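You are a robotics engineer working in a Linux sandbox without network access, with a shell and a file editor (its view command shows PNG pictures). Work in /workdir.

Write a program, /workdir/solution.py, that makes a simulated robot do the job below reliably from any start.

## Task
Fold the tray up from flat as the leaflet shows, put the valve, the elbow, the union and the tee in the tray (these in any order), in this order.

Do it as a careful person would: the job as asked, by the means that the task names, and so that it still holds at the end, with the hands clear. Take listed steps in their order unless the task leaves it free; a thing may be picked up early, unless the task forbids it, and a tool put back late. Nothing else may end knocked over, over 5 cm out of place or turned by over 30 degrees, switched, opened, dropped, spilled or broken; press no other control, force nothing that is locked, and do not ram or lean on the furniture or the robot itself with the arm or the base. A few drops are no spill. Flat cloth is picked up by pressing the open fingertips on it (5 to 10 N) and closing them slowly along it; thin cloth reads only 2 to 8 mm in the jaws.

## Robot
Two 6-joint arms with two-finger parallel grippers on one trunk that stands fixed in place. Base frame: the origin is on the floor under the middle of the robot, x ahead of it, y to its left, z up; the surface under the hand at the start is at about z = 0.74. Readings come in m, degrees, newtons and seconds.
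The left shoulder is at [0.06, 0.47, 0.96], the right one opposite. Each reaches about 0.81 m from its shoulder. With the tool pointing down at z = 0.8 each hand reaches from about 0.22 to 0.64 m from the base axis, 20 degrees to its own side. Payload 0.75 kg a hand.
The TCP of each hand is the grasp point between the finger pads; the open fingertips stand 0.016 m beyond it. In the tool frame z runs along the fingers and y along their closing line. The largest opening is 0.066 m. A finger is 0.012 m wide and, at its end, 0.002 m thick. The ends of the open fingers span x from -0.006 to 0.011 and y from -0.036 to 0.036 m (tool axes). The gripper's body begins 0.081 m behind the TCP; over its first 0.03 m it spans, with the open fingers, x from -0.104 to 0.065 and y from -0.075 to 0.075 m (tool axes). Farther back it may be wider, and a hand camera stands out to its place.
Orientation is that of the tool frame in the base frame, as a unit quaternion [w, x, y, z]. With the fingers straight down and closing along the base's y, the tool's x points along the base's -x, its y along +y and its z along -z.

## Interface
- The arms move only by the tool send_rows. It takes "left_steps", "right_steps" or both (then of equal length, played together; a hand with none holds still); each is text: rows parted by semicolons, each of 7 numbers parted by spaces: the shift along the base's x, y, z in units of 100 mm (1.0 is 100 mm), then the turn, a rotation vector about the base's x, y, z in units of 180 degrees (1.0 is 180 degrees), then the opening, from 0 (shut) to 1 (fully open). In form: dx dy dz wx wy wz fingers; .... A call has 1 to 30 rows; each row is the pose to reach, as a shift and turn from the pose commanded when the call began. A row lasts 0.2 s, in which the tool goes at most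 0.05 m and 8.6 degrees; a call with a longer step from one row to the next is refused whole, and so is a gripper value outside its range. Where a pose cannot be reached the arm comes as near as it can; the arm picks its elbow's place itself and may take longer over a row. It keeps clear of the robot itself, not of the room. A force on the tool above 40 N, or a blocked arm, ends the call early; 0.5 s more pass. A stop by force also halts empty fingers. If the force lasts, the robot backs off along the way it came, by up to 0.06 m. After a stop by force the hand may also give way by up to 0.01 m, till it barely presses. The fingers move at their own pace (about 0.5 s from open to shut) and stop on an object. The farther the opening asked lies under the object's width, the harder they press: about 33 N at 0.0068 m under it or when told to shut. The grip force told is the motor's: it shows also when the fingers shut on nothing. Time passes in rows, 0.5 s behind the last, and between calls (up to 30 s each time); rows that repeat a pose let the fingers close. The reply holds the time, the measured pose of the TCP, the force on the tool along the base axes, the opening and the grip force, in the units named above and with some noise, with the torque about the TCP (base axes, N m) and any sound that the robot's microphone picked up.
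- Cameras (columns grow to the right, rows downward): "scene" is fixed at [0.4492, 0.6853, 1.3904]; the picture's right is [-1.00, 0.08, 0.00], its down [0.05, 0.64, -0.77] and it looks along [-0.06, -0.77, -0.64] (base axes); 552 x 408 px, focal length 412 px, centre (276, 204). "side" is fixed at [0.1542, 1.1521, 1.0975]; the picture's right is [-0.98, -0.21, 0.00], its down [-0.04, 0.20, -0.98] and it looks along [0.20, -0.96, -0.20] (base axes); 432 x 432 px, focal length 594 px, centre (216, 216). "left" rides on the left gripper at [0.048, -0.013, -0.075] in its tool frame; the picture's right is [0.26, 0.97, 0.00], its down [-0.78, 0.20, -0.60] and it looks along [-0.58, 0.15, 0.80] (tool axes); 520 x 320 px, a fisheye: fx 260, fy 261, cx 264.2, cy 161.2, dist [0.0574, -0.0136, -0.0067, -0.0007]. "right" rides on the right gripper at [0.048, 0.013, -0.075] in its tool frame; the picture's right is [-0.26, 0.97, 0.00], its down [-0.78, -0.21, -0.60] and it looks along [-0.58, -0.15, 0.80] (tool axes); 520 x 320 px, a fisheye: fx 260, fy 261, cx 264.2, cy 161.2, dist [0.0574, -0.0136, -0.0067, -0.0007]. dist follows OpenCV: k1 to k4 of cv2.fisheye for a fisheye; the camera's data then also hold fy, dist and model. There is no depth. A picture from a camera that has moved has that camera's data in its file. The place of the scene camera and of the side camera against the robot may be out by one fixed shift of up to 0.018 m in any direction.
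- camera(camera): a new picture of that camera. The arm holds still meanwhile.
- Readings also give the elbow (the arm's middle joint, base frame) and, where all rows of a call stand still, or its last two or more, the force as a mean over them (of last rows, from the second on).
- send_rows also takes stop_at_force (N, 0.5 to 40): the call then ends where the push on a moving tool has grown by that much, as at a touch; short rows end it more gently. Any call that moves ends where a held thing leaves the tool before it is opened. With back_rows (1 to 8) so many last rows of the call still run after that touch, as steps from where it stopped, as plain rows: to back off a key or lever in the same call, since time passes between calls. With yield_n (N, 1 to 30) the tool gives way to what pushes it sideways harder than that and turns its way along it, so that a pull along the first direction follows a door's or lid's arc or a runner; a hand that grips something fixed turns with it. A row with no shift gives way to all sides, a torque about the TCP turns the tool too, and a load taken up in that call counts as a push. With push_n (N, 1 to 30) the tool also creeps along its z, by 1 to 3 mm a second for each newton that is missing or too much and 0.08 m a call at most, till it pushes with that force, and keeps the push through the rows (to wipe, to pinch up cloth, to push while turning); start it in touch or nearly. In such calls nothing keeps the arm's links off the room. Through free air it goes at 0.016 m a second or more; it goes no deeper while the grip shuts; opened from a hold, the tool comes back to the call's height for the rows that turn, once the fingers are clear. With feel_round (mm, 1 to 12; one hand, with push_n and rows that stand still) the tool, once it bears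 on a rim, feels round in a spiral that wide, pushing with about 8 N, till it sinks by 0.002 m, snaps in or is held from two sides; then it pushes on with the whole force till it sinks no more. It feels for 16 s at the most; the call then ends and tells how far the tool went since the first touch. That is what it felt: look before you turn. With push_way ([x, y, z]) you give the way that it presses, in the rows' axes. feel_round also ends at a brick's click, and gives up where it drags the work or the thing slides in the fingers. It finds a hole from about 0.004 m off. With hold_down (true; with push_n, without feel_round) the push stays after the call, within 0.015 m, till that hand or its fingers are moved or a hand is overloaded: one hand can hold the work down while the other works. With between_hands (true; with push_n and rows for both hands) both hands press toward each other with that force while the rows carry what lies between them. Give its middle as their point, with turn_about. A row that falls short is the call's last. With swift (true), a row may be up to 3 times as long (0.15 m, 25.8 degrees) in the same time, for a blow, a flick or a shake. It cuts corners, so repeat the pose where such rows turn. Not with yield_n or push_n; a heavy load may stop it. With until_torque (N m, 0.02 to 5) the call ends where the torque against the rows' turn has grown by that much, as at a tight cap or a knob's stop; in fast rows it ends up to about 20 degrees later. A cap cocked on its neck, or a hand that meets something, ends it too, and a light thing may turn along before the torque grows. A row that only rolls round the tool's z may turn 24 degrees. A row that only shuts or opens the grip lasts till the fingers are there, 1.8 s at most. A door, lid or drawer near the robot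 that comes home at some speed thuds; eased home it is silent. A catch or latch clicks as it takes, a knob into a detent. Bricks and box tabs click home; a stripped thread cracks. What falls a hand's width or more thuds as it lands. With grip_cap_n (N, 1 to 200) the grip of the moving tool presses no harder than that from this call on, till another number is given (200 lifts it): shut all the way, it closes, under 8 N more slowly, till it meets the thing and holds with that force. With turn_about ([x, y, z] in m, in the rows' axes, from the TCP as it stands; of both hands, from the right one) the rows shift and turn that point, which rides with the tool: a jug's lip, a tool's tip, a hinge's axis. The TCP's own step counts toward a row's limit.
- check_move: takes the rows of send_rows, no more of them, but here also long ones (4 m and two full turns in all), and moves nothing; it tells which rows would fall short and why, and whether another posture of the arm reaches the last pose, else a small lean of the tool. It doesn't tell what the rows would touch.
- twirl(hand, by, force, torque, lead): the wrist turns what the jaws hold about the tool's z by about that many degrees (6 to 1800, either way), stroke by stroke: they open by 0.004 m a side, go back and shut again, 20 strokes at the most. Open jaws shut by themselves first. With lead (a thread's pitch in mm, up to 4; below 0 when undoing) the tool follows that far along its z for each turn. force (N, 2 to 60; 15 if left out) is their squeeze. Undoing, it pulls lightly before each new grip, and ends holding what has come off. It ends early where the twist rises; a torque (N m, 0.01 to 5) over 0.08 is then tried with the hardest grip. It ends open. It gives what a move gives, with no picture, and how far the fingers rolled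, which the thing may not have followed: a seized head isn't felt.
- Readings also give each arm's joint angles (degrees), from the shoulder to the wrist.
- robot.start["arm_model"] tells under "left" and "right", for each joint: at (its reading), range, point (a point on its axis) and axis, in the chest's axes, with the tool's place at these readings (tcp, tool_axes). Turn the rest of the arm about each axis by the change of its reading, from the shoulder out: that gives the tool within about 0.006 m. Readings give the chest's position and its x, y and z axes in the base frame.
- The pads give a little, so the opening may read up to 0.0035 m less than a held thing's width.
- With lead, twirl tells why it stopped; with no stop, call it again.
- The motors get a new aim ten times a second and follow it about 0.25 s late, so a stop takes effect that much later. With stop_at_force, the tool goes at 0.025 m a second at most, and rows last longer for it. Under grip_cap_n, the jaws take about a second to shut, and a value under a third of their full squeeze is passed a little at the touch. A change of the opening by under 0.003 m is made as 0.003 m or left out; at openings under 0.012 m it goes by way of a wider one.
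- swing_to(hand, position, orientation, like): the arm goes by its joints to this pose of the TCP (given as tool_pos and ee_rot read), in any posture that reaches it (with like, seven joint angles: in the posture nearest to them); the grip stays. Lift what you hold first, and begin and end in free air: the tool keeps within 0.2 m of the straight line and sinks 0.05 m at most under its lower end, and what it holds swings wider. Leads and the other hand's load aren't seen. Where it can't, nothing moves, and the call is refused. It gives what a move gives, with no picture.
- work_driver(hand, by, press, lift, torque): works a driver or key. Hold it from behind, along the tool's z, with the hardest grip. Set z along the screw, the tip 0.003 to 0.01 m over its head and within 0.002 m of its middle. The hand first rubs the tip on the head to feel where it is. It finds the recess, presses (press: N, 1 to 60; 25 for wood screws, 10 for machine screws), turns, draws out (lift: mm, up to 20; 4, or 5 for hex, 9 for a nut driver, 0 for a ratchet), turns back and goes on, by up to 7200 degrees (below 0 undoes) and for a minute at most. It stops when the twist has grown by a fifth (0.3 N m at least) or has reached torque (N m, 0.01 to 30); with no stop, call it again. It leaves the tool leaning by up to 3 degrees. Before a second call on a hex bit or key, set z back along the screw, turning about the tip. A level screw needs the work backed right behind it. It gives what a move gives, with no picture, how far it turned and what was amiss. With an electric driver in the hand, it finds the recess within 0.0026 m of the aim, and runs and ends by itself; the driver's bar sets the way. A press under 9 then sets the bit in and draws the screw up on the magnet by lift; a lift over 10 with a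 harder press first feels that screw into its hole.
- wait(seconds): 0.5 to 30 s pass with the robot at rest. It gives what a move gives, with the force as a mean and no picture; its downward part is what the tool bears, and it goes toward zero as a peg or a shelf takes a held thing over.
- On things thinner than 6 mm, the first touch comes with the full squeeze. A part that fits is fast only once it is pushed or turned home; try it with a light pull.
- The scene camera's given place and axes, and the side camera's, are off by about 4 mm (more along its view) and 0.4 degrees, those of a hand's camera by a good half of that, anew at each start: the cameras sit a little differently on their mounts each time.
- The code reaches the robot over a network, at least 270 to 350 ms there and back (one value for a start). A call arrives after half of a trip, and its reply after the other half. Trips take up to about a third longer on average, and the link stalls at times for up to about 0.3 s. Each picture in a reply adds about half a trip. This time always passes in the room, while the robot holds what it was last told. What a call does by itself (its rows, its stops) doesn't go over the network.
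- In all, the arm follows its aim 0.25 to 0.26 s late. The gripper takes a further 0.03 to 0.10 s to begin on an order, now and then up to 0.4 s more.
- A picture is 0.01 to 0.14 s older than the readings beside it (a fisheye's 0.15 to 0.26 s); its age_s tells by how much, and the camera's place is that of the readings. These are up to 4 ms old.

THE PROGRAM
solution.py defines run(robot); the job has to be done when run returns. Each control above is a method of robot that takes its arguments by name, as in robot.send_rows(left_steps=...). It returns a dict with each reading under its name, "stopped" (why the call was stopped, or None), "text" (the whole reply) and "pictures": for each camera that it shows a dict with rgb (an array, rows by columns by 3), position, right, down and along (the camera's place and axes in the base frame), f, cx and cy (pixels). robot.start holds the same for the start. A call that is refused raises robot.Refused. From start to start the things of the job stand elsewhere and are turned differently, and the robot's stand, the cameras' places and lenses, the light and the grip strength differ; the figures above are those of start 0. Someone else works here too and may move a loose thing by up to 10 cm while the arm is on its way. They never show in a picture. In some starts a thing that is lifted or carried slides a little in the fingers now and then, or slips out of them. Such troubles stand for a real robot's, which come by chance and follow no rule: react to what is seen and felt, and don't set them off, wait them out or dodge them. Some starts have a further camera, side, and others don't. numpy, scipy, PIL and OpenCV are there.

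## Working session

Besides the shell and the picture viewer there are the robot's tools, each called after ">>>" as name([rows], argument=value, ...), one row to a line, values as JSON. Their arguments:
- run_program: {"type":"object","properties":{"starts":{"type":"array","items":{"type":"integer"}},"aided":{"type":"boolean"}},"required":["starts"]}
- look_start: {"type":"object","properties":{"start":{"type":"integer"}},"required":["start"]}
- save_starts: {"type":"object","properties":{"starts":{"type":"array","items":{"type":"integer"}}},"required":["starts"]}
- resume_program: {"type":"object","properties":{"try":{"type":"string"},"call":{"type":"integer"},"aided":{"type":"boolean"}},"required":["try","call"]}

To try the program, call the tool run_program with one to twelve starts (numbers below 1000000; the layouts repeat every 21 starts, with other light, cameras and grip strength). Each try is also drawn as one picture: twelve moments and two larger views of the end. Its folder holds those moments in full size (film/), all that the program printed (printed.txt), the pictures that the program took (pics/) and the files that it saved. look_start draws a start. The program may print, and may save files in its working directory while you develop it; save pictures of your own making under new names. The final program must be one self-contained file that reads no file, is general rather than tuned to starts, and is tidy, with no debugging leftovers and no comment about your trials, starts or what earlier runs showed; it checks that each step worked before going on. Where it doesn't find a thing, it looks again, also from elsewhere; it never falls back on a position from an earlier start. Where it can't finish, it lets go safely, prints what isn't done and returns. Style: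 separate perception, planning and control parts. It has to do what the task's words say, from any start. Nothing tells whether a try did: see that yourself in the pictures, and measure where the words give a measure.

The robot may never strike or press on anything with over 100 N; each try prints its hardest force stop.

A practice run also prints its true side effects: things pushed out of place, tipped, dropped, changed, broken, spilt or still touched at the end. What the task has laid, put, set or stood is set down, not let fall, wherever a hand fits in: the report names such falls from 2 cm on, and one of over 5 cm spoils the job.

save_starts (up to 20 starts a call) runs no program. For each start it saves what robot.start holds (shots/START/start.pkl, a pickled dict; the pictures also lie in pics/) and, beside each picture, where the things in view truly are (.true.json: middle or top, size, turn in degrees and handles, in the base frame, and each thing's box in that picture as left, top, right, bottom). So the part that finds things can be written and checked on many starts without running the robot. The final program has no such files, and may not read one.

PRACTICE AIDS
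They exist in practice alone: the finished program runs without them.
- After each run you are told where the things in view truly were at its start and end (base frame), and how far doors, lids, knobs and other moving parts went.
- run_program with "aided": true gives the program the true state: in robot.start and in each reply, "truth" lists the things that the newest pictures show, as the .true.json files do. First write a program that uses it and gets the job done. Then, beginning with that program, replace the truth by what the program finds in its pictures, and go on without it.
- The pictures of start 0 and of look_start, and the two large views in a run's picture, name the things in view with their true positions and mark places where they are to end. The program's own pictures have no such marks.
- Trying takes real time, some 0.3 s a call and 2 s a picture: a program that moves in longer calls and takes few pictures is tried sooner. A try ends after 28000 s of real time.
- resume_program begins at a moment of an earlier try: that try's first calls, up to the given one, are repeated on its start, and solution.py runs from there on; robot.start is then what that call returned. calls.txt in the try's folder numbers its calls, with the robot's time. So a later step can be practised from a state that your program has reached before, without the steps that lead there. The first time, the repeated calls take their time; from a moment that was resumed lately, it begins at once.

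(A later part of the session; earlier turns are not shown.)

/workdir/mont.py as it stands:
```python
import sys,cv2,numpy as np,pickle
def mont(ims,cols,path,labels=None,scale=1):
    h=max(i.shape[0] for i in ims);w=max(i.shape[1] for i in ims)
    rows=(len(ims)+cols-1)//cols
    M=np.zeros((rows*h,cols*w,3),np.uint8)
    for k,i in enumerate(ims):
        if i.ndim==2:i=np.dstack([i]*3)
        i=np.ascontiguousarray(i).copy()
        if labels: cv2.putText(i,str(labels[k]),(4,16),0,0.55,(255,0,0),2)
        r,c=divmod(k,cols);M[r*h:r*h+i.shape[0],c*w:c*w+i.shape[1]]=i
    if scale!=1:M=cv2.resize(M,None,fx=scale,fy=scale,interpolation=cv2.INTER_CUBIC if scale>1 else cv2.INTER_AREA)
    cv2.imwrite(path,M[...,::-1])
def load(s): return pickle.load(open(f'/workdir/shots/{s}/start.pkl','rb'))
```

View /workdir/runs/003_start0/film.png

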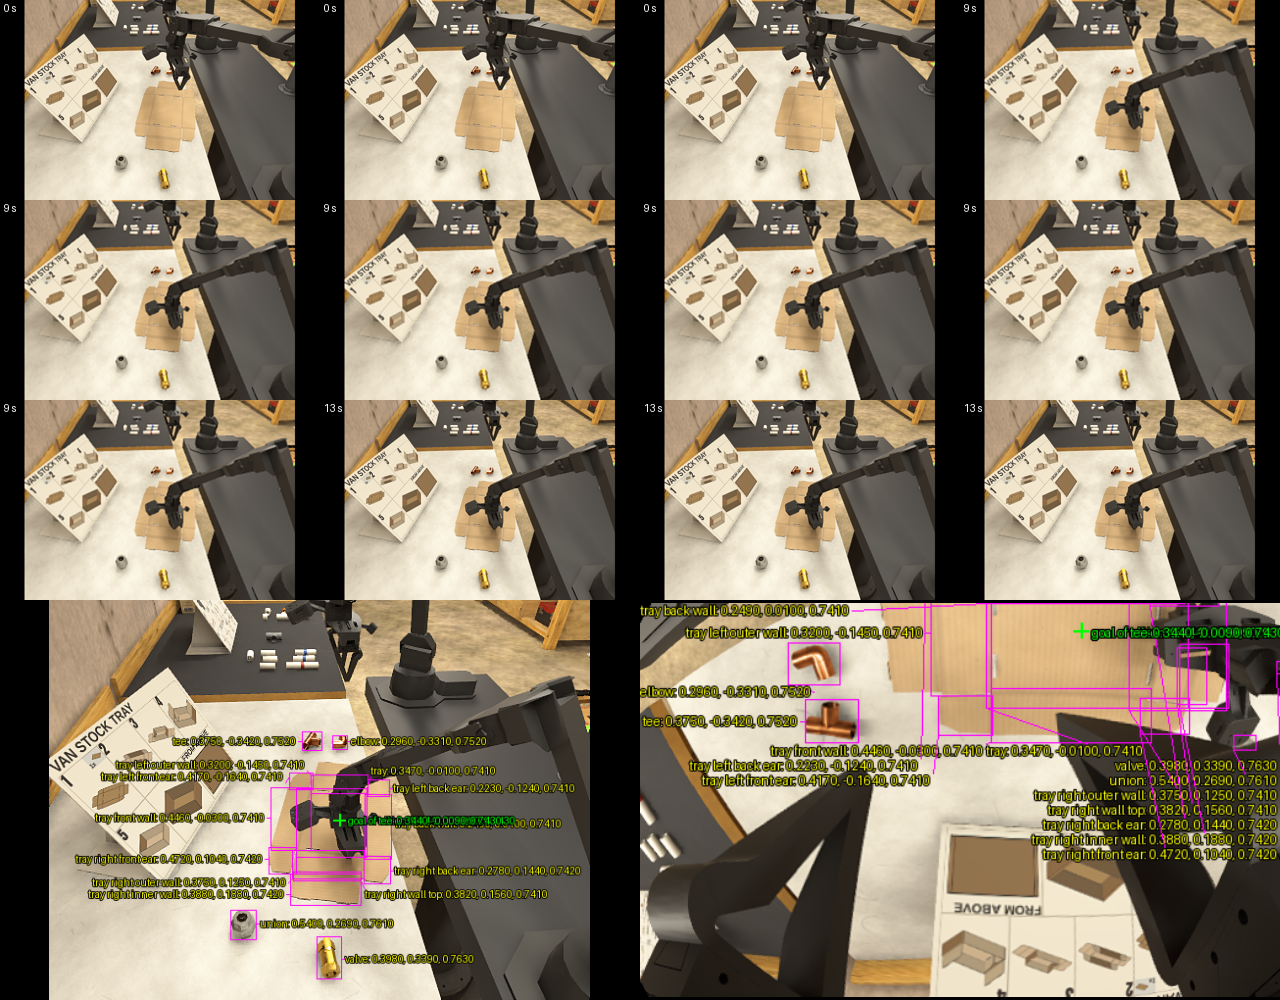

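```bash
cd /workdir
cat > lib.py <<'E'
import numpy as np, pickle, time, os, cv2
from scipy.spatial.transform import Rotation as Rot
np.set_printoptions(precision=4,suppress=True,linewidth=200)
Z=np.array([0,0,1.]);TABLE=0.74;TIP=0.016
def unit(v): v=np.asarray(v,float);return v/np.linalg.norm(v)
def rv(v): return Rot.from_rotvec(v).as_matrix()
def lg(R): return Rot.from_matrix(R).as_rotvec()
def rot(ax,deg): return rv(unit(ax)*np.radians(deg))
def q2R(q): return Rot.from_quat([q[1],q[2],q[3],q[0]]).as_matrix()
def R2q(R): q=Rot.from_matrix(R).as_quat();return [q[3],q[0],q[1],q[2]]
def frame(z,y):
    z=unit(z);y=unit(y-z*np.dot(y,z));return np.column_stack([np.cross(y,z),y,z])
DOWN=frame(-Z,np.array([0,1.,0]))
class Kin:
    def __init__(s,m,chest=(0,0,0.96)):
        k=[0,1,3,4,5,6]
        s.q0=np.radians(m['at'])[k];s.lim=np.radians(m['range'])[k]
        s.pt=np.array(m['point'])[k]+chest;s.ax=np.array([unit(m['axis'][i]) for i in k])
        s.p0=np.array(m['tcp'])+chest;U,_,V=np.linalg.svd(np.array(m['tool_axes']).T);s.R0=U@V
    def fk(s,q):
        R=np.eye(3);t=np.zeros(3);P=[];A=[]
        for i in range(6):
            P.append(R@s.pt[i]+t);A.append(R@s.ax[i])
            Ri=rv(s.ax[i]*(q[i]-s.q0[i]));t=t+R@(s.pt[i]-Ri@s.pt[i]);R=R@Ri
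        return R@s.p0+t,R@s.R0,np.array(P),np.array(A)
    def jac(s,q):
        p,R,P,A=s.fk(q);return np.vstack([np.cross(A,p-P).T,A.T])
    def ik(s,p,R,q=None,n=60):
        q=s.q0.copy() if q is None else np.array(q)
        for _ in range(n):
            p1,R1,P,A=s.fk(q);e=np.r_[p-p1,0.2*lg(R@R1.T)]
            if np.linalg.norm(e)<1e-5:break
            J=np.vstack([np.cross(A,p1-P).T,0.2*A.T])
            d=J.T@np.linalg.solve(J@J.T+1e-4*np.eye(6),e)
            q=np.clip(q+d*min(1,0.4/np.abs(d).max()),s.lim[:,0],s.lim[:,1])
        return q,np.linalg.norm(e)
class Bot:
    def __init__(s,robot,state=None):
        s.robot=robot;s.r=robot.start;s.n=0;s.truth={};s.npic=0;s.log=[]
        if state:
            d=pickle.load(open(state,'rb'));s.cmd,s.grip,s.r,s.n=d['cmd'],d['grip'],d['r'],d['n'];s.extra=d['extra']
        else:
            s.cmd={h:s.pose(h) for h in('left','right')};s.grip={'left':1.,'right':1.};s.extra={'model':robot.start['arm_model']}
        s.kin={h:Kin(s.extra['model'][h]) for h in s.cmd}
        s.tr(robot.start)
    def tr(s,r):
        for t in r.get('truth',[]): s.truth[t['name']]=t
        s.seen=[t['name'] for t in r.get('truth',[])]
    def pose(s,h): return np.array(s.r[h+'_tool_pos']),q2R(s.r[h+'_ee_rot'])
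    def q(s,h): return np.radians(s.r[h+'_joint angles'])[[0,1,3,4,5,6]]
    def force(s,h): return np.array(s.r.get(h+'_mean force',s.r[h+'_wrist_force']))
    def done(s,r):
        s.n+=1;s.tr(r)
        if 'time' in r: s.r={k:v for k,v in r.items() if k!='pictures'}
        for l in r['text'].split('\n'):
            if 'sound' in l or 'heard' in l or 'short' in l: print('   !!',s.n,l[:200])
    def save(s):
        os.makedirs('st',exist_ok=True)
        pickle.dump(dict(cmd=s.cmd,grip=s.grip,r=s.r,n=s.n,extra=s.extra,truth=s.truth),open(f'st/{s.n}.pkl','wb'))
    def pic(s,cam,name=None):
        r=s.robot.camera(camera=cam);s.done(r);s.save();p=r['pictures'][cam]
        pickle.dump(dict(pic=p,r=s.r,truth=s.truth,cam=cam),open(f'st/pic{s.n}.pkl','wb'))
        return p
    def wait(s,t): s.done(s.robot.wait(seconds=t));s.save()
    def rows(s,paths,**kw):
        "paths: hand -> list of (p,R,grip)"
        n=max(len(v) for v in paths.values())
        paths={h:list(v)+[v[-1]]*(n-len(v)) for h,v in paths.items()}
        for a in range(0,n,30):
            arg={};m0={h:s.pose(h) for h in paths}
            for h,v in paths.items():
                p0,R0=s.cmd[h]
                arg[h+'_steps']=';'.join(' '.join('%.5f'%x for x in np.r_[(p-p0)*10,lg(R@R0.T)/np.pi,g]) for p,R,g in v[a:a+30])
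            r=s.robot.send_rows(**arg,**kw);s.done(r)
            for h,v in paths.items():
                seg=v[a:a+30]
                if r['stopped']:
                    import re
                    m=re.search(r'row (\d+)',r['stopped']);k=min(int(m.group(1))-1,len(seg)-1) if m else len(seg)-1
                    pts=[s.cmd[h]]+[(p,R) for p,R,g in seg[:k+1]];pm=s.pose(h)[0];best=None
                    for (pa,Ra),(pb,Rb) in list(zip(pts,pts[1:]))[-1:]:
                        d=pb-pa;t=np.dot(pm-pa,d)/max(d@d,1e-12) if d@d>1e-10 else 1
                        best=(pa+t*d,rv(lg(Rb@Ra.T)*np.clip(t,0,1))@Ra)
                    s.cmd[h]=best;s.grip[h]=seg[k][2]
                else: s.cmd[h]=seg[-1][:2];s.grip[h]=seg[-1][2]
                if 'push_n' in kw:
                    p,R=s.cmd[h];w=unit(kw.get('push_way',R[:,2]));s.cmd[h]=(p+w*np.dot(s.pose(h)[0]-p,w),R)
            s.save()
            if r['stopped']: return r['stopped']
    def interp(s,h,way,step=0.04,turn=8):
        p0,R0=s.cmd[h];g0=s.grip[h];out=[]
        for w in way:
            p,R=w[0],w[1];g=w[2] if len(w)>2 and w[2] is not None else g0
            p=np.array(p,float);R=R0 if R is None else R;d=lg(R@R0.T)
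            n=max(1,int(np.ceil(max(np.linalg.norm(p-p0)/step,np.degrees(np.linalg.norm(d))/turn)-1e-6)))
            out+=[(p0+(p-p0)*i/n,rv(d*i/n)@R0,g) for i in range(1,n+1)]
            p0,R0,g0=p,R,g
        return out
    def go(s,h,p,R=None,g=None,step=0.04,turn=8,**kw): return s.rows({h:s.interp(h,[(p,R,g)],step,turn)},**kw)
    def via(s,h,way,step=0.04,turn=8,**kw): return s.rows({h:s.interp(h,way,step,turn)},**kw)
    def both(s,l,r,step=0.04,turn=8,**kw): return s.rows({'left':s.interp('left',l,step,turn),'right':s.interp('right',r,step,turn)},**kw)
    def by(s,h,d,g=None,**kw): return s.go(h,s.cmd[h][0]+d,None,g,**kw)
    def tray(s):
        T=s.truth;t=T['tray'];a=np.radians(t['yaw'])
        for n in('tray front wall','tray back wall'):
            if n in s.seen:
                ax=np.array(T[n]['axis']);a=np.arctan2(ax[1],ax[0])
        u=np.array([np.cos(a),np.sin(a),0]);u*=np.sign(u[1]);v=np.cross(u,Z)
        c=np.array(t['centre']);c[2]=TABLE
        return c,u,v
    def angles(s):
        ab={'right':'R','left':'L','front':'f','back':'b','wall':'','ear':'e','outer':'O','inner':'I','top':'T','tray':''}
        o=[(''.join(ab[w] for w in n.split()),t['now']) for n,t in s.truth.items() if 'now' in t and n in s.seen]
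        t=s.truth['tray']
        return ' '.join('%s=%.0f'%x for x in sorted(o) if abs(x[1])>0.4)+' | %s y%s t%s'%(t['centre'],t['yaw'],t['tilt'])
    def say(s,tag,h=None):
        o=f'[{s.n}] {tag}'
        if h:
            p,R=s.pose(h);o+=' err(mm)=%s %.1fdeg F=%s'%(np.round((p-s.cmd[h][0])*1000,1),np.degrees(np.linalg.norm(lg(R@s.cmd[h][1].T))),s.force(h))
        print(o,s.angles() if s.truth else '')
E
cat > solution.py <<'E'
import sys;sys.path.insert(0,'/workdir')
from lib import *
def run(robot):
    b=Bot(robot)
    sc=robot.start['pictures']['scene']
    # show the left gripper to the scene camera at close range
    p=sc['position']+0.30*sc['along']+0.06*sc['down']
    al=sc['along'];rt=sc['right'];dn=sc['down']
    z=unit(-rt)
    for i,y in enumerate([al,dn]):
        R=frame(z,y)
        if R[2,0]>0: R=frame(z,-y)
        print(b.kin['left'].ik(p+0.06*z,R))
        robot.swing_to(hand='left',position=list(p+0.06*z),orientation=R2q(R));b.n+=1
        b.wait(0.5);b.cmd['left']=b.pose('left')
        for g in (1,0):
            b.by('left',np.zeros(3),g);b.pic('scene');b.pic('left')
E
```

```text
(no output)
```

>>> run_program(starts=[0], aided=true)

```text
start 0: the program ran to its end; ended at 17 s after 16 calls; force stops 0; side effects: none; picture: runs/004_start0/film.png
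truly, at the start (base frame, m): tray middle [0.347, -0.01, 0.741], turned 78.0 degrees; valve middle [0.398, 0.339, 0.763], turned 95.0 degrees; tray inside top [0.344, -0.009, 0.743], turned 78.0 degrees; elbow middle [0.296, -0.331, 0.752], turned -92.0 degrees; union middle [0.54, 0.269, 0.761], turned 174.0 degrees; tee middle [0.375, -0.342, 0.752], turned 66.0 degrees; tray right outer wall middle [0.375, 0.125, 0.741], turned to 0.0 degrees (shut 90.0, open 0.0); tray right wall top middle [0.382, 0.156, 0.741], turned to 0.0 degrees (shut 90.0, open 0.0); tray right back ear middle [0.278, 0.144, 0.741], turned to 0.0 degrees (shut 90.0, open 0.0); tray right inner wall middle [0.388, 0.188, 0.741], turned to 0.0 degrees (shut 90.0, open 0.0); tray back wall middle [0.249, 0.01, 0.741], turned to -0.0 degrees (shut 90.0, open 0.0); tray right front ear middle [0.472, 0.104, 0.741], turned to 0.0 degrees (shut 90.0, open 0.0); tray front wall middle [0.446, -0.03, 0.741], turned to 0.0 degrees (shut 90.0, open 0.0); tray left outer wall middle [0.32, -0.145, 0.741], turned to 0.0 degrees (shut 90.0, open 0.0); tray left wall top middle [0.313, -0.176, 0.741], turned to 0.0 degrees (shut 90.0, open 0.0); tray left inner wall middle [0.307, -0.208, 0.741], turned to 0.0 degrees (shut 90.0, open 0.0)
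truly, at the end (base frame, m): tray middle [0.347, -0.01, 0.741], turned 78.0 degrees; valve middle [0.398, 0.339, 0.763], turned 95.0 degrees; tray inside top [0.344, -0.009, 0.743], turned 78.0 degrees; elbow middle [0.296, -0.331, 0.752], turned -92.0 degrees; union middle [0.54, 0.269, 0.761], turned 174.0 degrees; tee middle [0.375, -0.342, 0.752], turned 66.0 degrees; tray left outer wall middle [0.32, -0.145, 0.741], turned to 0.0 degrees (shut 90.0, open 0.0); tray left wall top middle [0.313, -0.176, 0.741], turned to 0.0 degrees (shut 90.0, open 0.0); tray left inner wall middle [0.307, -0.208, 0.741], turned to 0.0 degrees (shut 90.0, open 0.0); tray left front ear middle [0.417, -0.164, 0.741], turned to 0.0 degrees (shut 90.0, open 0.0); tray left back ear middle [0.223, -0.124, 0.741], turned to 0.0 degrees (shut 90.0, open 0.0); tray front wall middle [0.446, -0.03, 0.741], turned to 0.0 degrees (shut 90.0, open 0.0); tray back wall middle [0.249, 0.01, 0.741], turned to -0.0 degrees (shut 90.0, open 0.0); tray right outer wall middle [0.375, 0.125, 0.741], turned to 0.0 degrees (shut 90.0, open 0.0); tray right front ear middle [0.472, 0.104, 0.741], turned to 0.0 degrees (shut 90.0, open 0.0); tray right back ear middle [0.278, 0.144, 0.741], turned to 0.0 degrees (shut 90.0, open 0.0)
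truly, parts that move: tray right outer wall turns from 90 (shut) to 0 (open) degrees: 0 at the start, 0 to 0 on the way, 0 at the end; tray right wall top turns from 90 (shut) to 0 (open) degrees: 0 at the start, 0 to 0 on the way, 0 at the end; tray right back ear turns from 90 (shut) to 0 (open) degrees: 0 at the start, 0 to 0 on the way, 0 at the end; tray right inner wall turns from 90 (shut) to 0 (open) degrees: 0 at the start, 0 to 0 on the way, 0 at the end; tray back wall turns from 90 (shut) to 0 (open) degrees: -0 at the start, -0 to -0 on the way, -0 at the end; tray right front ear turns from 90 (shut) to 0 (open) degrees: 0 at the start, 0 to 0 on the way, 0 at the end; tray front wall turns from 90 (shut) to 0 (open) degrees: 0 at the start, 0 to 0 on the way, 0 at the end; tray left outer wall turns from 90 (shut) to 0 (open) degrees: 0 at the start, 0 to 0 on the way, 0 at the end
(array([-0.1493, -0.3352,  2.2826, -0.5723, -0.439 , -0.1666]), np.float64(8.00549848270341e-06))
(array([-0.15  , -0.335 ,  2.2826, -0.5757, -0.4402,  1.4073]), np.float64(7.759473194209036e-06))
```

```bash
cd /workdir; ls runs/004_start0/pics | grep png | tr '\n' ' '; python3 -c "
from mont import *
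import glob
fs=sorted(glob.glob('runs/004_start0/st/pic*.pkl'),key=lambda f:int(f.split('pic')[-1][:-4]))
D=[pickle.load(open(f,'rb')) for f in fs]
mont([d['pic']['rgb'] for d in D if d['cam']=='scene']+[d['pic']['rgb'] for d in D if d['cam']=='left'][:2],2,'v/a.png',scale=1.3)
"
```

```text
000_left.png 000_right.png 000_scene.png 000_side.png 005_scene.png 006_left.png 008_scene.png 009_left.png 014_scene.png 015_left.png 017_scene.png 018_left.png 
```

View /workdir/v/a.png

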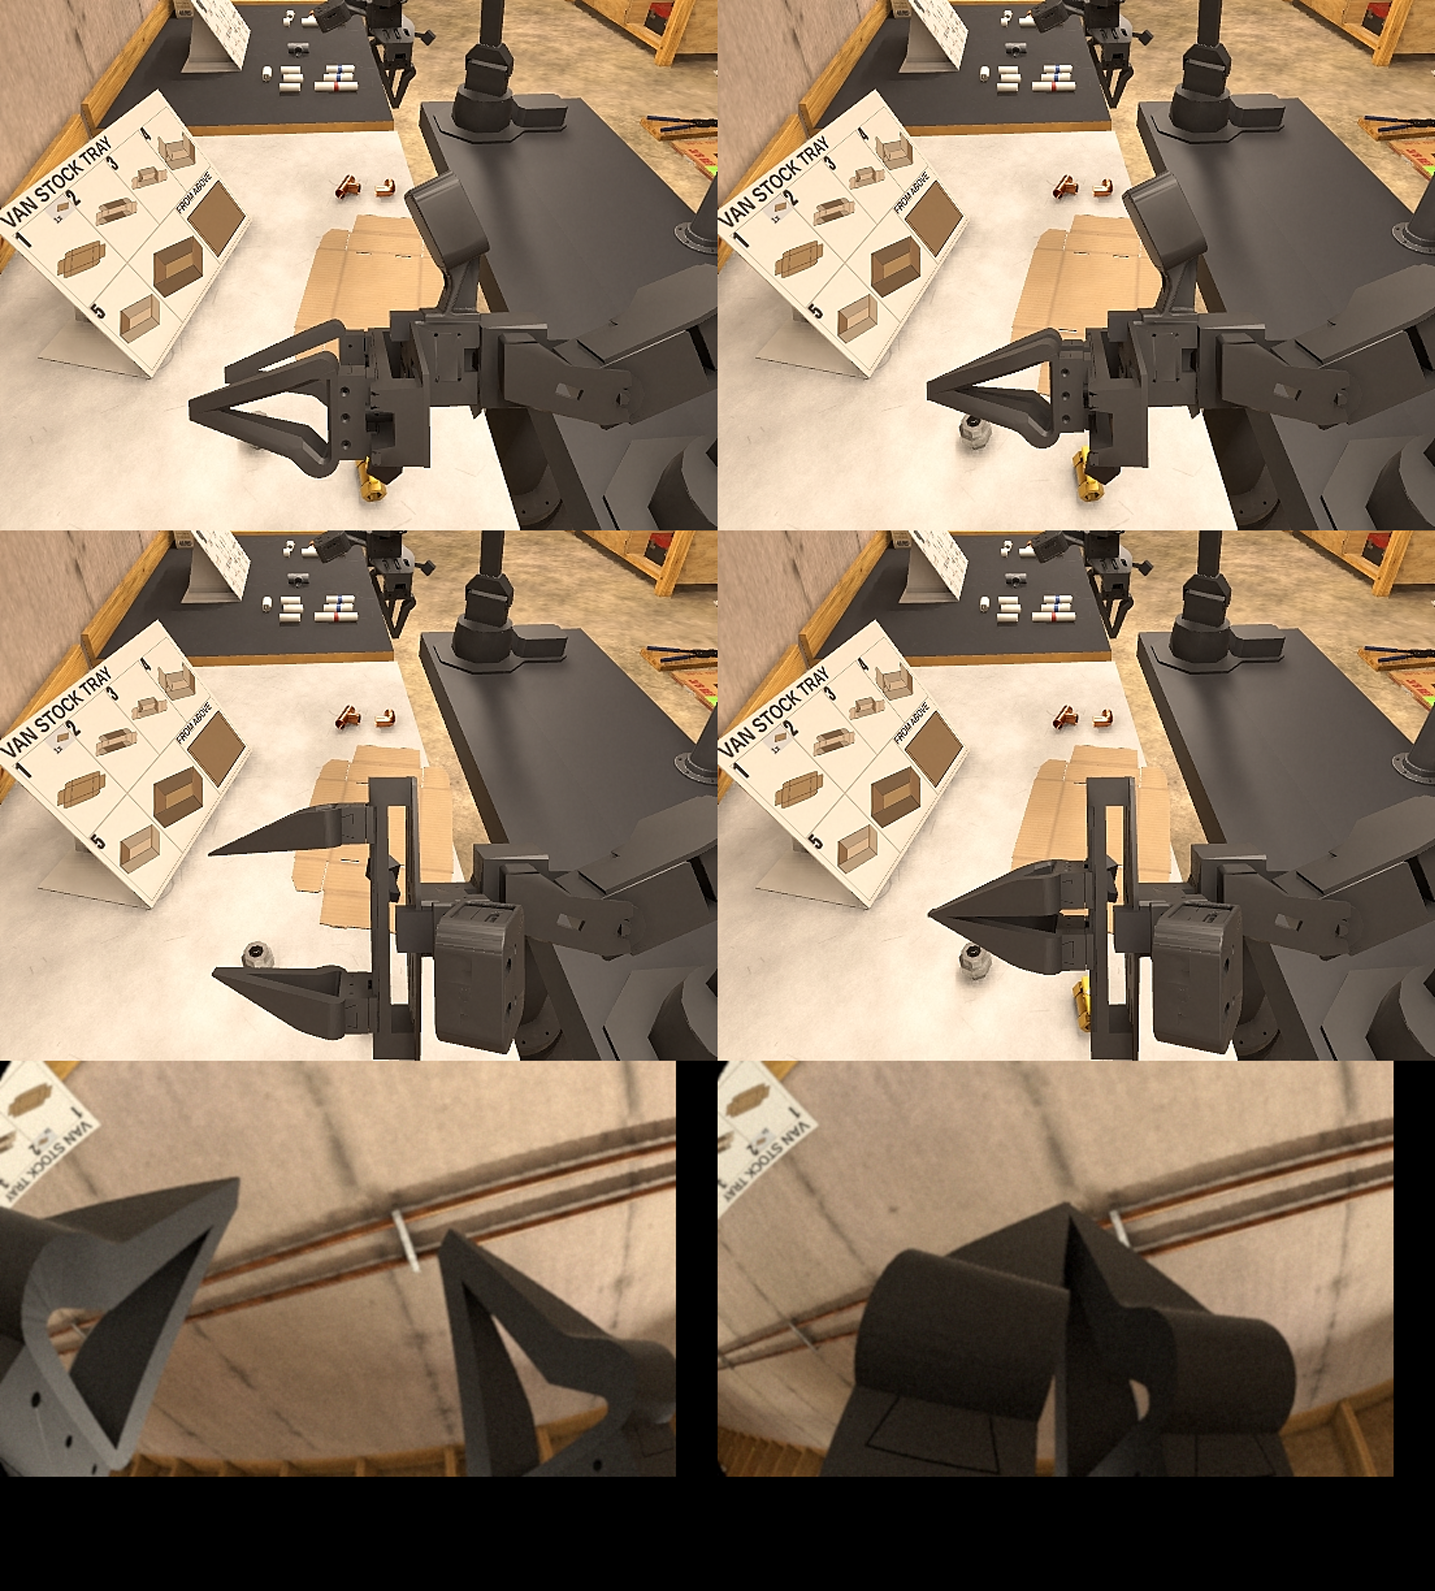

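```bash
cd /workdir
cat > solution.py <<'E'
import sys;sys.path.insert(0,'/workdir')
from lib import *
def run(robot):
    b=Bot(robot)
    c,u,v=b.tray()
    P=lambda a,bb,z: c+a*u+bb*v+z*Z
    def tool(side,lean,roll=0):
        R=frame(-Z*np.cos(np.radians(lean))-side*u*np.sin(np.radians(lean)),v)
        if np.dot(R[:,0],u)*side<0: R=frame(R[:,2],-v)
        return rot(u,roll)@R
    def at(R,tip,y=0): return tip-R[:,2]*TIP-R[:,1]*y
    Rr=tool(-1,35);Rl=tool(1,25,-15)
    print(Rl)
    sg=np.sign(Rl[:,1]@v)
    b.both([(at(Rl,P(0.08,0.15,0.05),sg*0.033),Rl,1)],[(at(Rr,P(-0.06,0.03,0.03)),Rr,0)])
    b.say('over','right')
    print(b.by('right',-0.04*Z,step=0.01,stop_at_force=4));b.say('touch','right');print(b.pose('right')[0])
    b.by('right',0*Z,push_n=10,push_way=[0,0,-1],hold_down=True);b.say('hold','right')
    b.say('over','left')
    print(b.by('left',-0.06*Z,step=0.01,stop_at_force=3));b.say('touch','left');print(b.pose('left')[0]+Rl[:,2]*TIP+Rl[:,1]*sg*0.033)
    b.pic('scene');b.pic('left')
    for i in range(7):
        b.by('left',-0.005*v);b.say('in','left')
    b.pic('scene');b.pic('left')
    for i in range(6):
        b.by('left',0.005*Z-0.001*i*v);b.say('up','left')
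    b.pic('scene');b.pic('left');b.pic('side')
E
cat > show.py <<'E'
import sys,glob
from mont import *
run=glob.glob(f'/workdir/runs/{int(sys.argv[1]):03d}_*')[0]
cams=sys.argv[2].split(',') if len(sys.argv)>2 and sys.argv[2]!='all' else None
lo,hi=(map(int,sys.argv[3].split('-')) if len(sys.argv)>3 else (0,9999))
cols=int(sys.argv[4]) if len(sys.argv)>4 else 3
sc=float(sys.argv[5]) if len(sys.argv)>5 else 1
fs=sorted((int(f.split('pic')[-1][:-4]),f) for f in glob.glob(run+'/st/pic*.pkl'))
D=[(n,pickle.load(open(f,'rb'))) for n,f in fs if lo<=n<=hi]
D=[(n,d) for n,d in D if not cams or d['cam'] in cams]
mont([d['pic']['rgb'] for n,d in D],cols,'/workdir/v/a.png',[n for n,d in D],sc)
E
```

```text
(no output)
```

>>> run_program(starts=[0], aided=true)

```text
start 0: the program ran to its end; ended at 27 s after 24 calls; force stops 0; side effects: van tray is still touched; picture: runs/005_start0/film.png
truly, at the start (base frame, m): tray middle [0.347, -0.01, 0.741], turned 78.0 degrees; valve middle [0.398, 0.339, 0.763], turned 95.0 degrees; tray inside top [0.344, -0.009, 0.743], turned 78.0 degrees; elbow middle [0.296, -0.331, 0.752], turned -92.0 degrees; union middle [0.54, 0.269, 0.761], turned 174.0 degrees; tee middle [0.375, -0.342, 0.752], turned 66.0 degrees; tray right outer wall middle [0.375, 0.125, 0.741], turned to 0.0 degrees (shut 90.0, open 0.0); tray right wall top middle [0.382, 0.156, 0.741], turned to 0.0 degrees (shut 90.0, open 0.0); tray right back ear middle [0.278, 0.144, 0.741], turned to 0.0 degrees (shut 90.0, open 0.0); tray right inner wall middle [0.388, 0.188, 0.741], turned to 0.0 degrees (shut 90.0, open 0.0); tray back wall middle [0.249, 0.01, 0.741], turned to -0.0 degrees (shut 90.0, open 0.0); tray right front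 ear middle [0.472, 0.104, 0.741], turned to 0.0 degrees (shut 90.0, open 0.0); tray front wall middle [0.446, -0.03, 0.741], turned to 0.0 degrees (shut 90.0, open 0.0); tray left outer wall middle [0.32, -0.145, 0.741], turned to 0.0 degrees (shut 90.0, open 0.0); tray left wall top middle [0.313, -0.176, 0.741], turned to 0.0 degrees (shut 90.0, open 0.0); tray left inner wall middle [0.307, -0.208, 0.741], turned to 0.0 degrees (shut 90.0, open 0.0)
truly, at the end (base frame, m): tray middle [0.35, -0.006, 0.741], turned 79.0 degrees; valve middle [0.398, 0.339, 0.763], turned 95.0 degrees; tray inside top [0.346, -0.005, 0.743], turned 79.0 degrees; elbow middle [0.296, -0.331, 0.752], turned -92.0 degrees; union middle [0.54, 0.269, 0.761], turned 174.0 degrees; tee middle [0.375, -0.342, 0.752], turned 66.0 degrees; tray left outer wall middle [0.323, -0.141, 0.742], turned to 0.0 degrees (shut 90.0, open 0.0); tray right front ear middle [0.474, 0.11, 0.742], turned to 0.0 degrees (shut 90.0, open 0.0); tray right outer wall middle [0.376, 0.129, 0.742], turned to 0.0 degrees (shut 90.0, open 0.0); tray left front ear middle [0.421, -0.159, 0.742], turned to 0.0 degrees (shut 90.0, open 0.0); tray left wall top middle [0.317, -0.172, 0.742], turned to -0.0 degrees (shut 90.0, open 0.0); tray front wall middle [0.448, -0.025, 0.742], turned to 0.0 degrees (shut 90.0, open 0.0); tray right wall top middle [0.382, 0.161, 0.742], turned to 0.0 degrees (shut 90.0, open 0.0); tray left inner wall middle [0.311, -0.204, 0.742], turned to -0.0 degrees (shut 90.0, open 0.0); tray right inner wall middle [0.389, 0.192, 0.742], turned to -0.0 degrees (shut 90.0, open 0.0); tray left back ear middle [0.226, -0.121, 0.742], turned to 0.0 degrees (shut 90.0, open 0.0)
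truly, parts that move: tray right outer wall turns from 90 (shut) to 0 (open) degrees: 0 at the start, 0 to 0 on the way, 0 at the end; tray right wall top turns from 90 (shut) to 0 (open) degrees: 0 at the start, 0 to 0 on the way, 0 at the end; tray right back ear turns from 90 (shut) to 0 (open) degrees: 0 at the start, 0 to 0 on the way, 0 at the end; tray right inner wall turns from 90 (shut) to 0 (open) degrees: 0 at the start, 0 to 0 on the way, -0 at the end; tray back wall turns from 90 (shut) to 0 (open) degrees: -0 at the start, -0 to -0 on the way, 0 at the end; tray right front ear turns from 90 (shut) to 0 (open) degrees: 0 at the start, 0 to 0 on the way, 0 at the end; tray front wall turns from 90 (shut) to 0 (open) degrees: 0 at the start, 0 to 0 on the way, 0 at the end; tray left outer wall turns from 90 (shut) to 0 (open) degrees: 0 at the start, 0 to 0 on the way, 0 at the end
[[ 0.2884  0.9464  0.1453]
 [ 0.8661 -0.1931 -0.461 ]
 [-0.4082  0.2588 -0.8754]]
[1] over err(mm)=[-3.6 -2.6  1.9] 1.5deg F=[-1.   0.2  0.8]  | [0.347, -0.01, 0.741] y78.0 t0
stopped in row 4 (right hand): the force on the tool changed by as much as was asked; the commanded pose now lies on the row's line, as far along as the tool got
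[2] touch err(mm)=[-4.6 -3.3  0. ] 1.7deg F=[-0.3  0.4  1.5]  | [0.348, -0.009, 0.741] y78.0 t0
[ 0.358  -0.0871  0.7615]
[3] hold err(mm)=[-4.4 -2.9  0. ] 1.7deg F=[-1.9 -1.5  3.8]  | [0.348, -0.009, 0.741] y78.0 t0
[3] over err(mm)=[-6.1  1.7 -2.1] 2.6deg F=[-0.9 -0.1 -0.7]  | [0.348, -0.009, 0.741] y78.0 t0
stopped in row 5 (left hand): the force on the tool changed by as much as was asked; the commanded pose now lies on the row's line, as far along as the tool got
[4] touch err(mm)=[-5.1  1.5  0. ] 2.5deg F=[0.  0.8 0.3]  | [0.349, -0.007, 0.741] y78.0 t0
[0.5049 0.0399 0.7616]
[7] in err(mm)=[-1.   1.9  0. ] 2.0deg F=[ 4.9 -1.8  1. ]  | [0.349, -0.007, 0.741] y78.0 t0
[8] in err(mm)=[-0.2  3.7 -0.1] 2.1deg F=[ 3.5 -1.9  1.5]  | [0.349, -0.007, 0.741] y79.0 t0
[9] in err(mm)=[1.1 4.7 0.2] 2.1deg F=[ 4.  -2.6  1.9]  | [0.349, -0.007, 0.741] y79.0 t0
[10] in err(mm)=[1.3 5.4 0.1] 2.2deg F=[ 5.1 -2.8  1.8]  | [0.349, -0.007, 0.741] y79.0 t0
[11] in err(mm)=[1.6 5.4 0.1] 2.2deg F=[ 3.4 -2.5  1.4]  | [0.349, -0.007, 0.741] y79.0 t0
[12] in err(mm)=[2.  5.4 0.3] 2.1deg F=[ 5.3 -2.9  0.5]  | [0.349, -0.007, 0.741] y79.0 t0
[13] in err(mm)=[2.2 5.2 0.3] 2.1deg F=[ 4.1 -3.   1.4]  | [0.349, -0.007, 0.741] y79.0 t0
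[16] up err(mm)=[-1.9  4.5 -5. ] 2.6deg F=[ 2.5 -2.4 -1.1]  | [0.349, -0.006, 0.741] y79.0 t0
[17] up err(mm)=[-5.   3.4 -6.5] 2.9deg F=[ 3.1 -2.5 -3. ]  | [0.349, -0.006, 0.741] y79.0 t0
[18] up err(mm)=[-5.4  3.3 -6.4] 2.9deg F=[ 3.1 -1.9 -1.7]  | [0.349, -0.006, 0.741] y79.0 t0
[19] up err(mm)=[-4.2  3.9 -6.7] 2.8deg F=[ 3.1 -2.2 -2.8]  | [0.349, -0.006, 0.741] y79.0 t0
[20] up err(mm)=[-4.3  3.2 -6. ] 2.9deg F=[ 2.6 -1.6 -2. ]  | [0.35, -0.006, 0.741] y79.0 t0
[21] up err(mm)=[-3.7  3.5 -5.3] 2.9deg F=[ 2.9 -2.3 -1.3]  | [0.35, -0.006, 0.741] y79.0 t0
```

```bash
cd /workdir; python3 - <<'E'
s=open('lib.py').read()
s+='''
import sys
def quiet():
    sys.stdout=open('log.txt','w',buffering=1)
'''
open('lib.py','w').write(s)
E
cat > solution.py <<'E'
import sys;sys.path.insert(0,'/workdir')
from lib import *
def run(robot):
    quiet();b=Bot(robot)
    c,u,v=b.tray()
    P=lambda a,bb,z: c+a*u+bb*v+z*Z
    def tool(side,lean,roll=0):
        R=frame(-Z*np.cos(np.radians(lean))-side*u*np.sin(np.radians(lean)),v)
        if np.dot(R[:,0],u)*side<0: R=frame(R[:,2],-v)
        return rot(u,roll)@R
    def at(R,tip,y=0): return tip-R[:,2]*TIP-R[:,1]*y
    Rr=tool(-1,35);Rl=tool(1,35,12)
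    sg=np.sign(Rl[:,1]@v)
    print(b.kin['left'].ik(at(Rl,P(0.08,0.15,0.0),sg*0.033),Rl))
    b.both([(at(Rl,P(0.08,0.15,0.05),sg*0.033),Rl,1)],[(at(Rr,P(-0.06,0.03,0.03)),Rr,0)])
    b.by('right',-0.04*Z,step=0.01,stop_at_force=4);b.say('touch','right')
    b.by('right',-0.008*Z);b.say('hold','right')
    b.by('left',-0.06*Z,step=0.01,stop_at_force=3);b.say('touch','left');print(b.pose('left')[0]+Rl[:,2]*TIP+Rl[:,1]*sg*0.033)
    b.pic('scene');b.pic('left')
    for i in range(6):
        b.by('left',-0.005*v);b.say('in','left')
    b.pic('scene');b.pic('left')
    for i in range(8):
        b.by('left',0.005*Z-0.001*i*v);b.say('up','left')
    b.pic('scene');b.pic('left')
E
```

```text
(no output)
```

>>> run_program(starts=[0], aided=true)

```text
start 0: the program ran to its end; ended at 27 s after 24 calls; force stops 0; side effects: van tray is still touched; picture: runs/006_start0/film.png
truly, at the start (base frame, m): tray middle [0.347, -0.01, 0.741], turned 78.0 degrees; valve middle [0.398, 0.339, 0.763], turned 95.0 degrees; tray inside top [0.344, -0.009, 0.743], turned 78.0 degrees; elbow middle [0.296, -0.331, 0.752], turned -92.0 degrees; union middle [0.54, 0.269, 0.761], turned 174.0 degrees; tee middle [0.375, -0.342, 0.752], turned 66.0 degrees; tray right outer wall middle [0.375, 0.125, 0.741], turned to 0.0 degrees (shut 90.0, open 0.0); tray right wall top middle [0.382, 0.156, 0.741], turned to 0.0 degrees (shut 90.0, open 0.0); tray right back ear middle [0.278, 0.144, 0.741], turned to 0.0 degrees (shut 90.0, open 0.0); tray right inner wall middle [0.388, 0.188, 0.741], turned to 0.0 degrees (shut 90.0, open 0.0); tray back wall middle [0.249, 0.01, 0.741], turned to -0.0 degrees (shut 90.0, open 0.0); tray right front ear middle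 [0.472, 0.104, 0.741], turned to 0.0 degrees (shut 90.0, open 0.0); tray front wall middle [0.446, -0.03, 0.741], turned to 0.0 degrees (shut 90.0, open 0.0); tray left outer wall middle [0.32, -0.145, 0.741], turned to 0.0 degrees (shut 90.0, open 0.0); tray left wall top middle [0.313, -0.176, 0.741], turned to 0.0 degrees (shut 90.0, open 0.0); tray left inner wall middle [0.307, -0.208, 0.741], turned to 0.0 degrees (shut 90.0, open 0.0)
truly, at the end (base frame, m): tray middle [0.335, -0.01, 0.742], turned 82.0 degrees; valve middle [0.398, 0.339, 0.763], turned 95.0 degrees; tray inside top [0.331, -0.009, 0.743], turned 82.0 degrees; elbow middle [0.296, -0.331, 0.752], turned -92.0 degrees; union middle [0.54, 0.269, 0.761], turned 174.0 degrees; tee middle [0.375, -0.342, 0.752], turned 66.0 degrees; tray left outer wall middle [0.316, -0.146, 0.742], turned to 0.0 degrees (shut 90.0, open 0.0); tray right front ear middle [0.453, 0.112, 0.742], turned to 0.0 degrees (shut 90.0, open 0.0); tray left front ear middle [0.414, -0.159, 0.742], turned to 0.0 degrees (shut 90.0, open 0.0); tray front wall middle [0.435, -0.024, 0.742], turned to -0.0 degrees (shut 90.0, open 0.0); tray left wall top middle [0.311, -0.178, 0.742], turned to -0.0 degrees (shut 90.0, open 0.0); tray right outer wall middle [0.354, 0.127, 0.742], turned to -0.0 degrees (shut 90.0, open 0.0); tray right wall top middle [0.359, 0.159, 0.742], turned to -0.0 degrees (shut 90.0, open 0.0); tray left inner wall middle [0.307, -0.209, 0.742], turned to -0.0 degrees (shut 90.0, open 0.0); tray left back ear middle [0.217, -0.131, 0.742], turned to 0.0 degrees (shut 90.0, open 0.0); tray right inner wall middle [0.364, 0.19, 0.742], turned to -0.0 degrees (shut 90.0, open 0.0)
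truly, parts that move: tray right outer wall turns from 90 (shut) to 0 (open) degrees: 0 at the start, 0 to 0 on the way, -0 at the end; tray right wall top turns from 90 (shut) to 0 (open) degrees: 0 at the start, 0 to 0 on the way, -0 at the end; tray right back ear turns from 90 (shut) to 0 (open) degrees: 0 at the start, 0 to 0 on the way, 0 at the end; tray right inner wall turns from 90 (shut) to 0 (open) degrees: 0 at the start, 0 to 0 on the way, -0 at the end; tray back wall turns from 90 (shut) to 0 (open) degrees: -0 at the start, -0 to -0 on the way, 0 at the end; tray right front ear turns from 90 (shut) to 0 (open) degrees: 0 at the start, 0 to 0 on the way, 0 at the end; tray front wall turns from 90 (shut) to 0 (open) degrees: 0 at the start, 0 to 0 on the way, -0 at the end; tray left outer wall turns from 90 (shut) to 0 (open) degrees: 0 at the start, 0 to 0 on the way, 0 at the end
```

```bash
cd /workdir; cat runs/006*/log.txt; python3 show.py 6 all 0-99 2
```

```text
(array([ 0.5764,  1.1164,  0.8597,  0.6935,  1.199 , -1.4026]), np.float64(2.879701214266213e-06))
[2] touch err(mm)=[-4.6 -3.3  0. ] 1.5deg F=[0.4 0.6 2.5]  | [0.348, -0.009, 0.741] y78.0 t0
[3] hold err(mm)=[-3.5 -2.   7.9] 1.4deg F=[-2.9 -3.2  8.8]  | [0.349, -0.008, 0.741] y78.0 t0
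[4] touch err(mm)=[-5.8  1.6  0. ] 2.2deg F=[ 4.1 -2.  -2.3]  | [0.349, -0.008, 0.741] y78.0 t0
[0.5041 0.04   0.7463]
[7] in err(mm)=[-4.3  3.2  0. ] 2.3deg F=[ 5.6 -3.5 -1.6]  | [0.349, -0.008, 0.741] y78.0 t0
[8] in err(mm)=[-2.6  4.4 -0.1] 2.3deg F=[ 5.9 -2.4 -0.9]  | [0.349, -0.008, 0.741] y78.0 t0
[9] in err(mm)=[-2.6  5.2  0.1] 2.5deg F=[ 5.2 -2.2  0.5]  | [0.348, -0.008, 0.741] y79.0 t0
[10] in err(mm)=[-3.1  5.5  0.1] 2.5deg F=[ 5.  -1.7 -1.1]  | [0.343, -0.009, 0.742] y80.0 t0
[11] in err(mm)=[-2.5  5.2  0.2] 2.5deg F=[ 4.9 -2.  -1.2]  | [0.34, -0.009, 0.742] y81.0 t0
[12] in err(mm)=[-2.9  5.   0. ] 2.5deg F=[ 4.1 -3.6 -1.7]  | [0.336, -0.009, 0.742] y82.0 t0
[15] up err(mm)=[-4.9  3.5 -0.6] 2.4deg F=[ 4.3 -2.5 -2.4]  | [0.335, -0.01, 0.742] y82.0 t0
[16] up err(mm)=[-4.6  3.2 -1.5] 2.4deg F=[ 2.8 -2.7 -2. ]  | [0.335, -0.01, 0.742] y82.0 t0
[17] up err(mm)=[-4.6  3.7 -1.2] 2.4deg F=[ 3.4 -2.6 -1.9]  | [0.335, -0.01, 0.742] y82.0 t0
[18] up err(mm)=[-4.3  3.2 -1. ] 2.4deg F=[ 4.3 -1.1 -1.9]  | [0.335, -0.01, 0.742] y82.0 t0
[19] up err(mm)=[-3.9  4.3 -1. ] 2.5deg F=[ 4.2 -2.2 -1.4]  | [0.335, -0.01, 0.742] y82.0 t0
[20] up err(mm)=[-3.7  4.2 -0.6] 2.5deg F=[ 3.3 -2.3 -1.9]  | [0.335, -0.01, 0.742] y82.0 t0
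[21] up err(mm)=[-3.3  3.4  0.1] 2.5deg F=[ 3.7 -2.1 -1.2]  | [0.335, -0.01, 0.742] y82.0 t0
[22] up err(mm)=[-3.9  2.9  1.3] 2.5deg F=[ 4.1 -2.3 -1.8]  | [0.335, -0.01, 0.742] y82.0 t0
```

View /workdir/v/a.png

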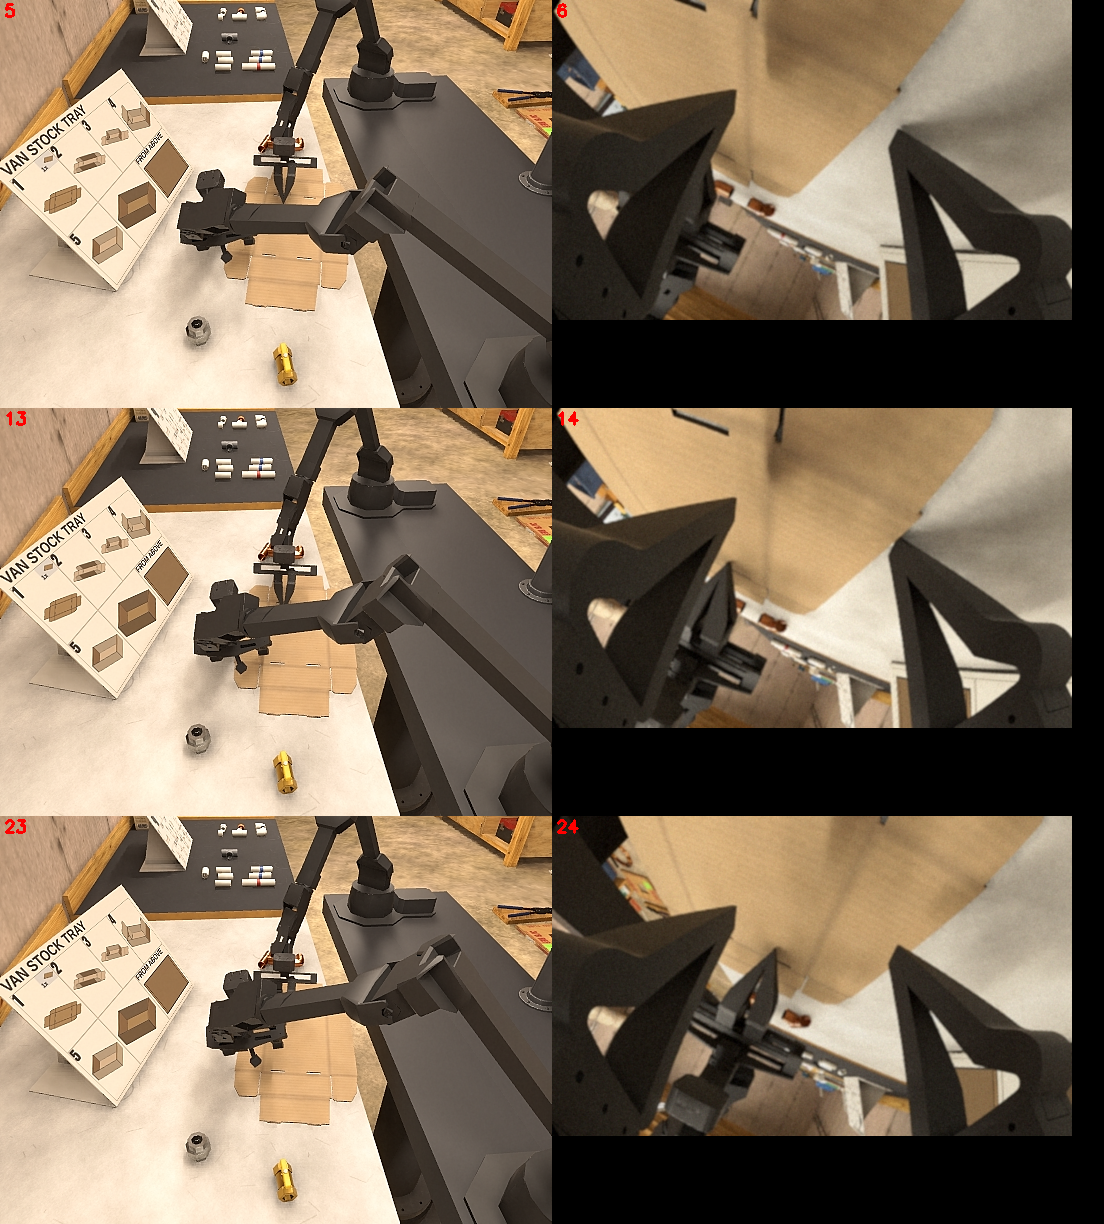

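```bash
cd /workdir; cat > solution.py <<'E'
import sys;sys.path.insert(0,'/workdir')
from lib import *
def run(robot):
    quiet();b=Bot(robot)
    c,u,v=b.tray()
    P=lambda a,bb,z: c+a*u+bb*v+z*Z
    def tool(side,lean,roll=0):
        R=frame(-Z*np.cos(np.radians(lean))-side*u*np.sin(np.radians(lean)),v)
        if np.dot(R[:,0],u)*side<0: R=frame(R[:,2],-v)
        return rot(u,roll)@R
    def at(R,tip,y=0): return tip-R[:,2]*TIP-R[:,1]*y
    Rr=tool(-1,35);Rl=tool(1,35,12)
    sg=np.sign(Rl[:,1]@v)
    b.both([(at(Rl,P(0.03,0.145,0.05),sg*0.033),Rl,1)],[(at(Rr,P(0.02,-0.02,0.03)),Rr,0)])
    b.by('right',-0.04*Z,step=0.01,stop_at_force=4);b.say('touch','right')
    b.by('right',-0.012*Z);b.say('hold','right')
    b.by('left',-0.06*Z,step=0.01,stop_at_force=3);b.say('touch','left');print(b.pose('left')[0]+Rl[:,2]*TIP+Rl[:,1]*sg*0.033)
    for i in range(6):
        b.by('left',-0.004*v);b.say('in','left')
    b.pic('scene');b.pic('left')
    for i in range(8):
        b.by('left',0.005*Z-0.001*i*v);b.say('up','left')
    b.pic('scene');b.pic('left')
E
```

```text
(no output)
```

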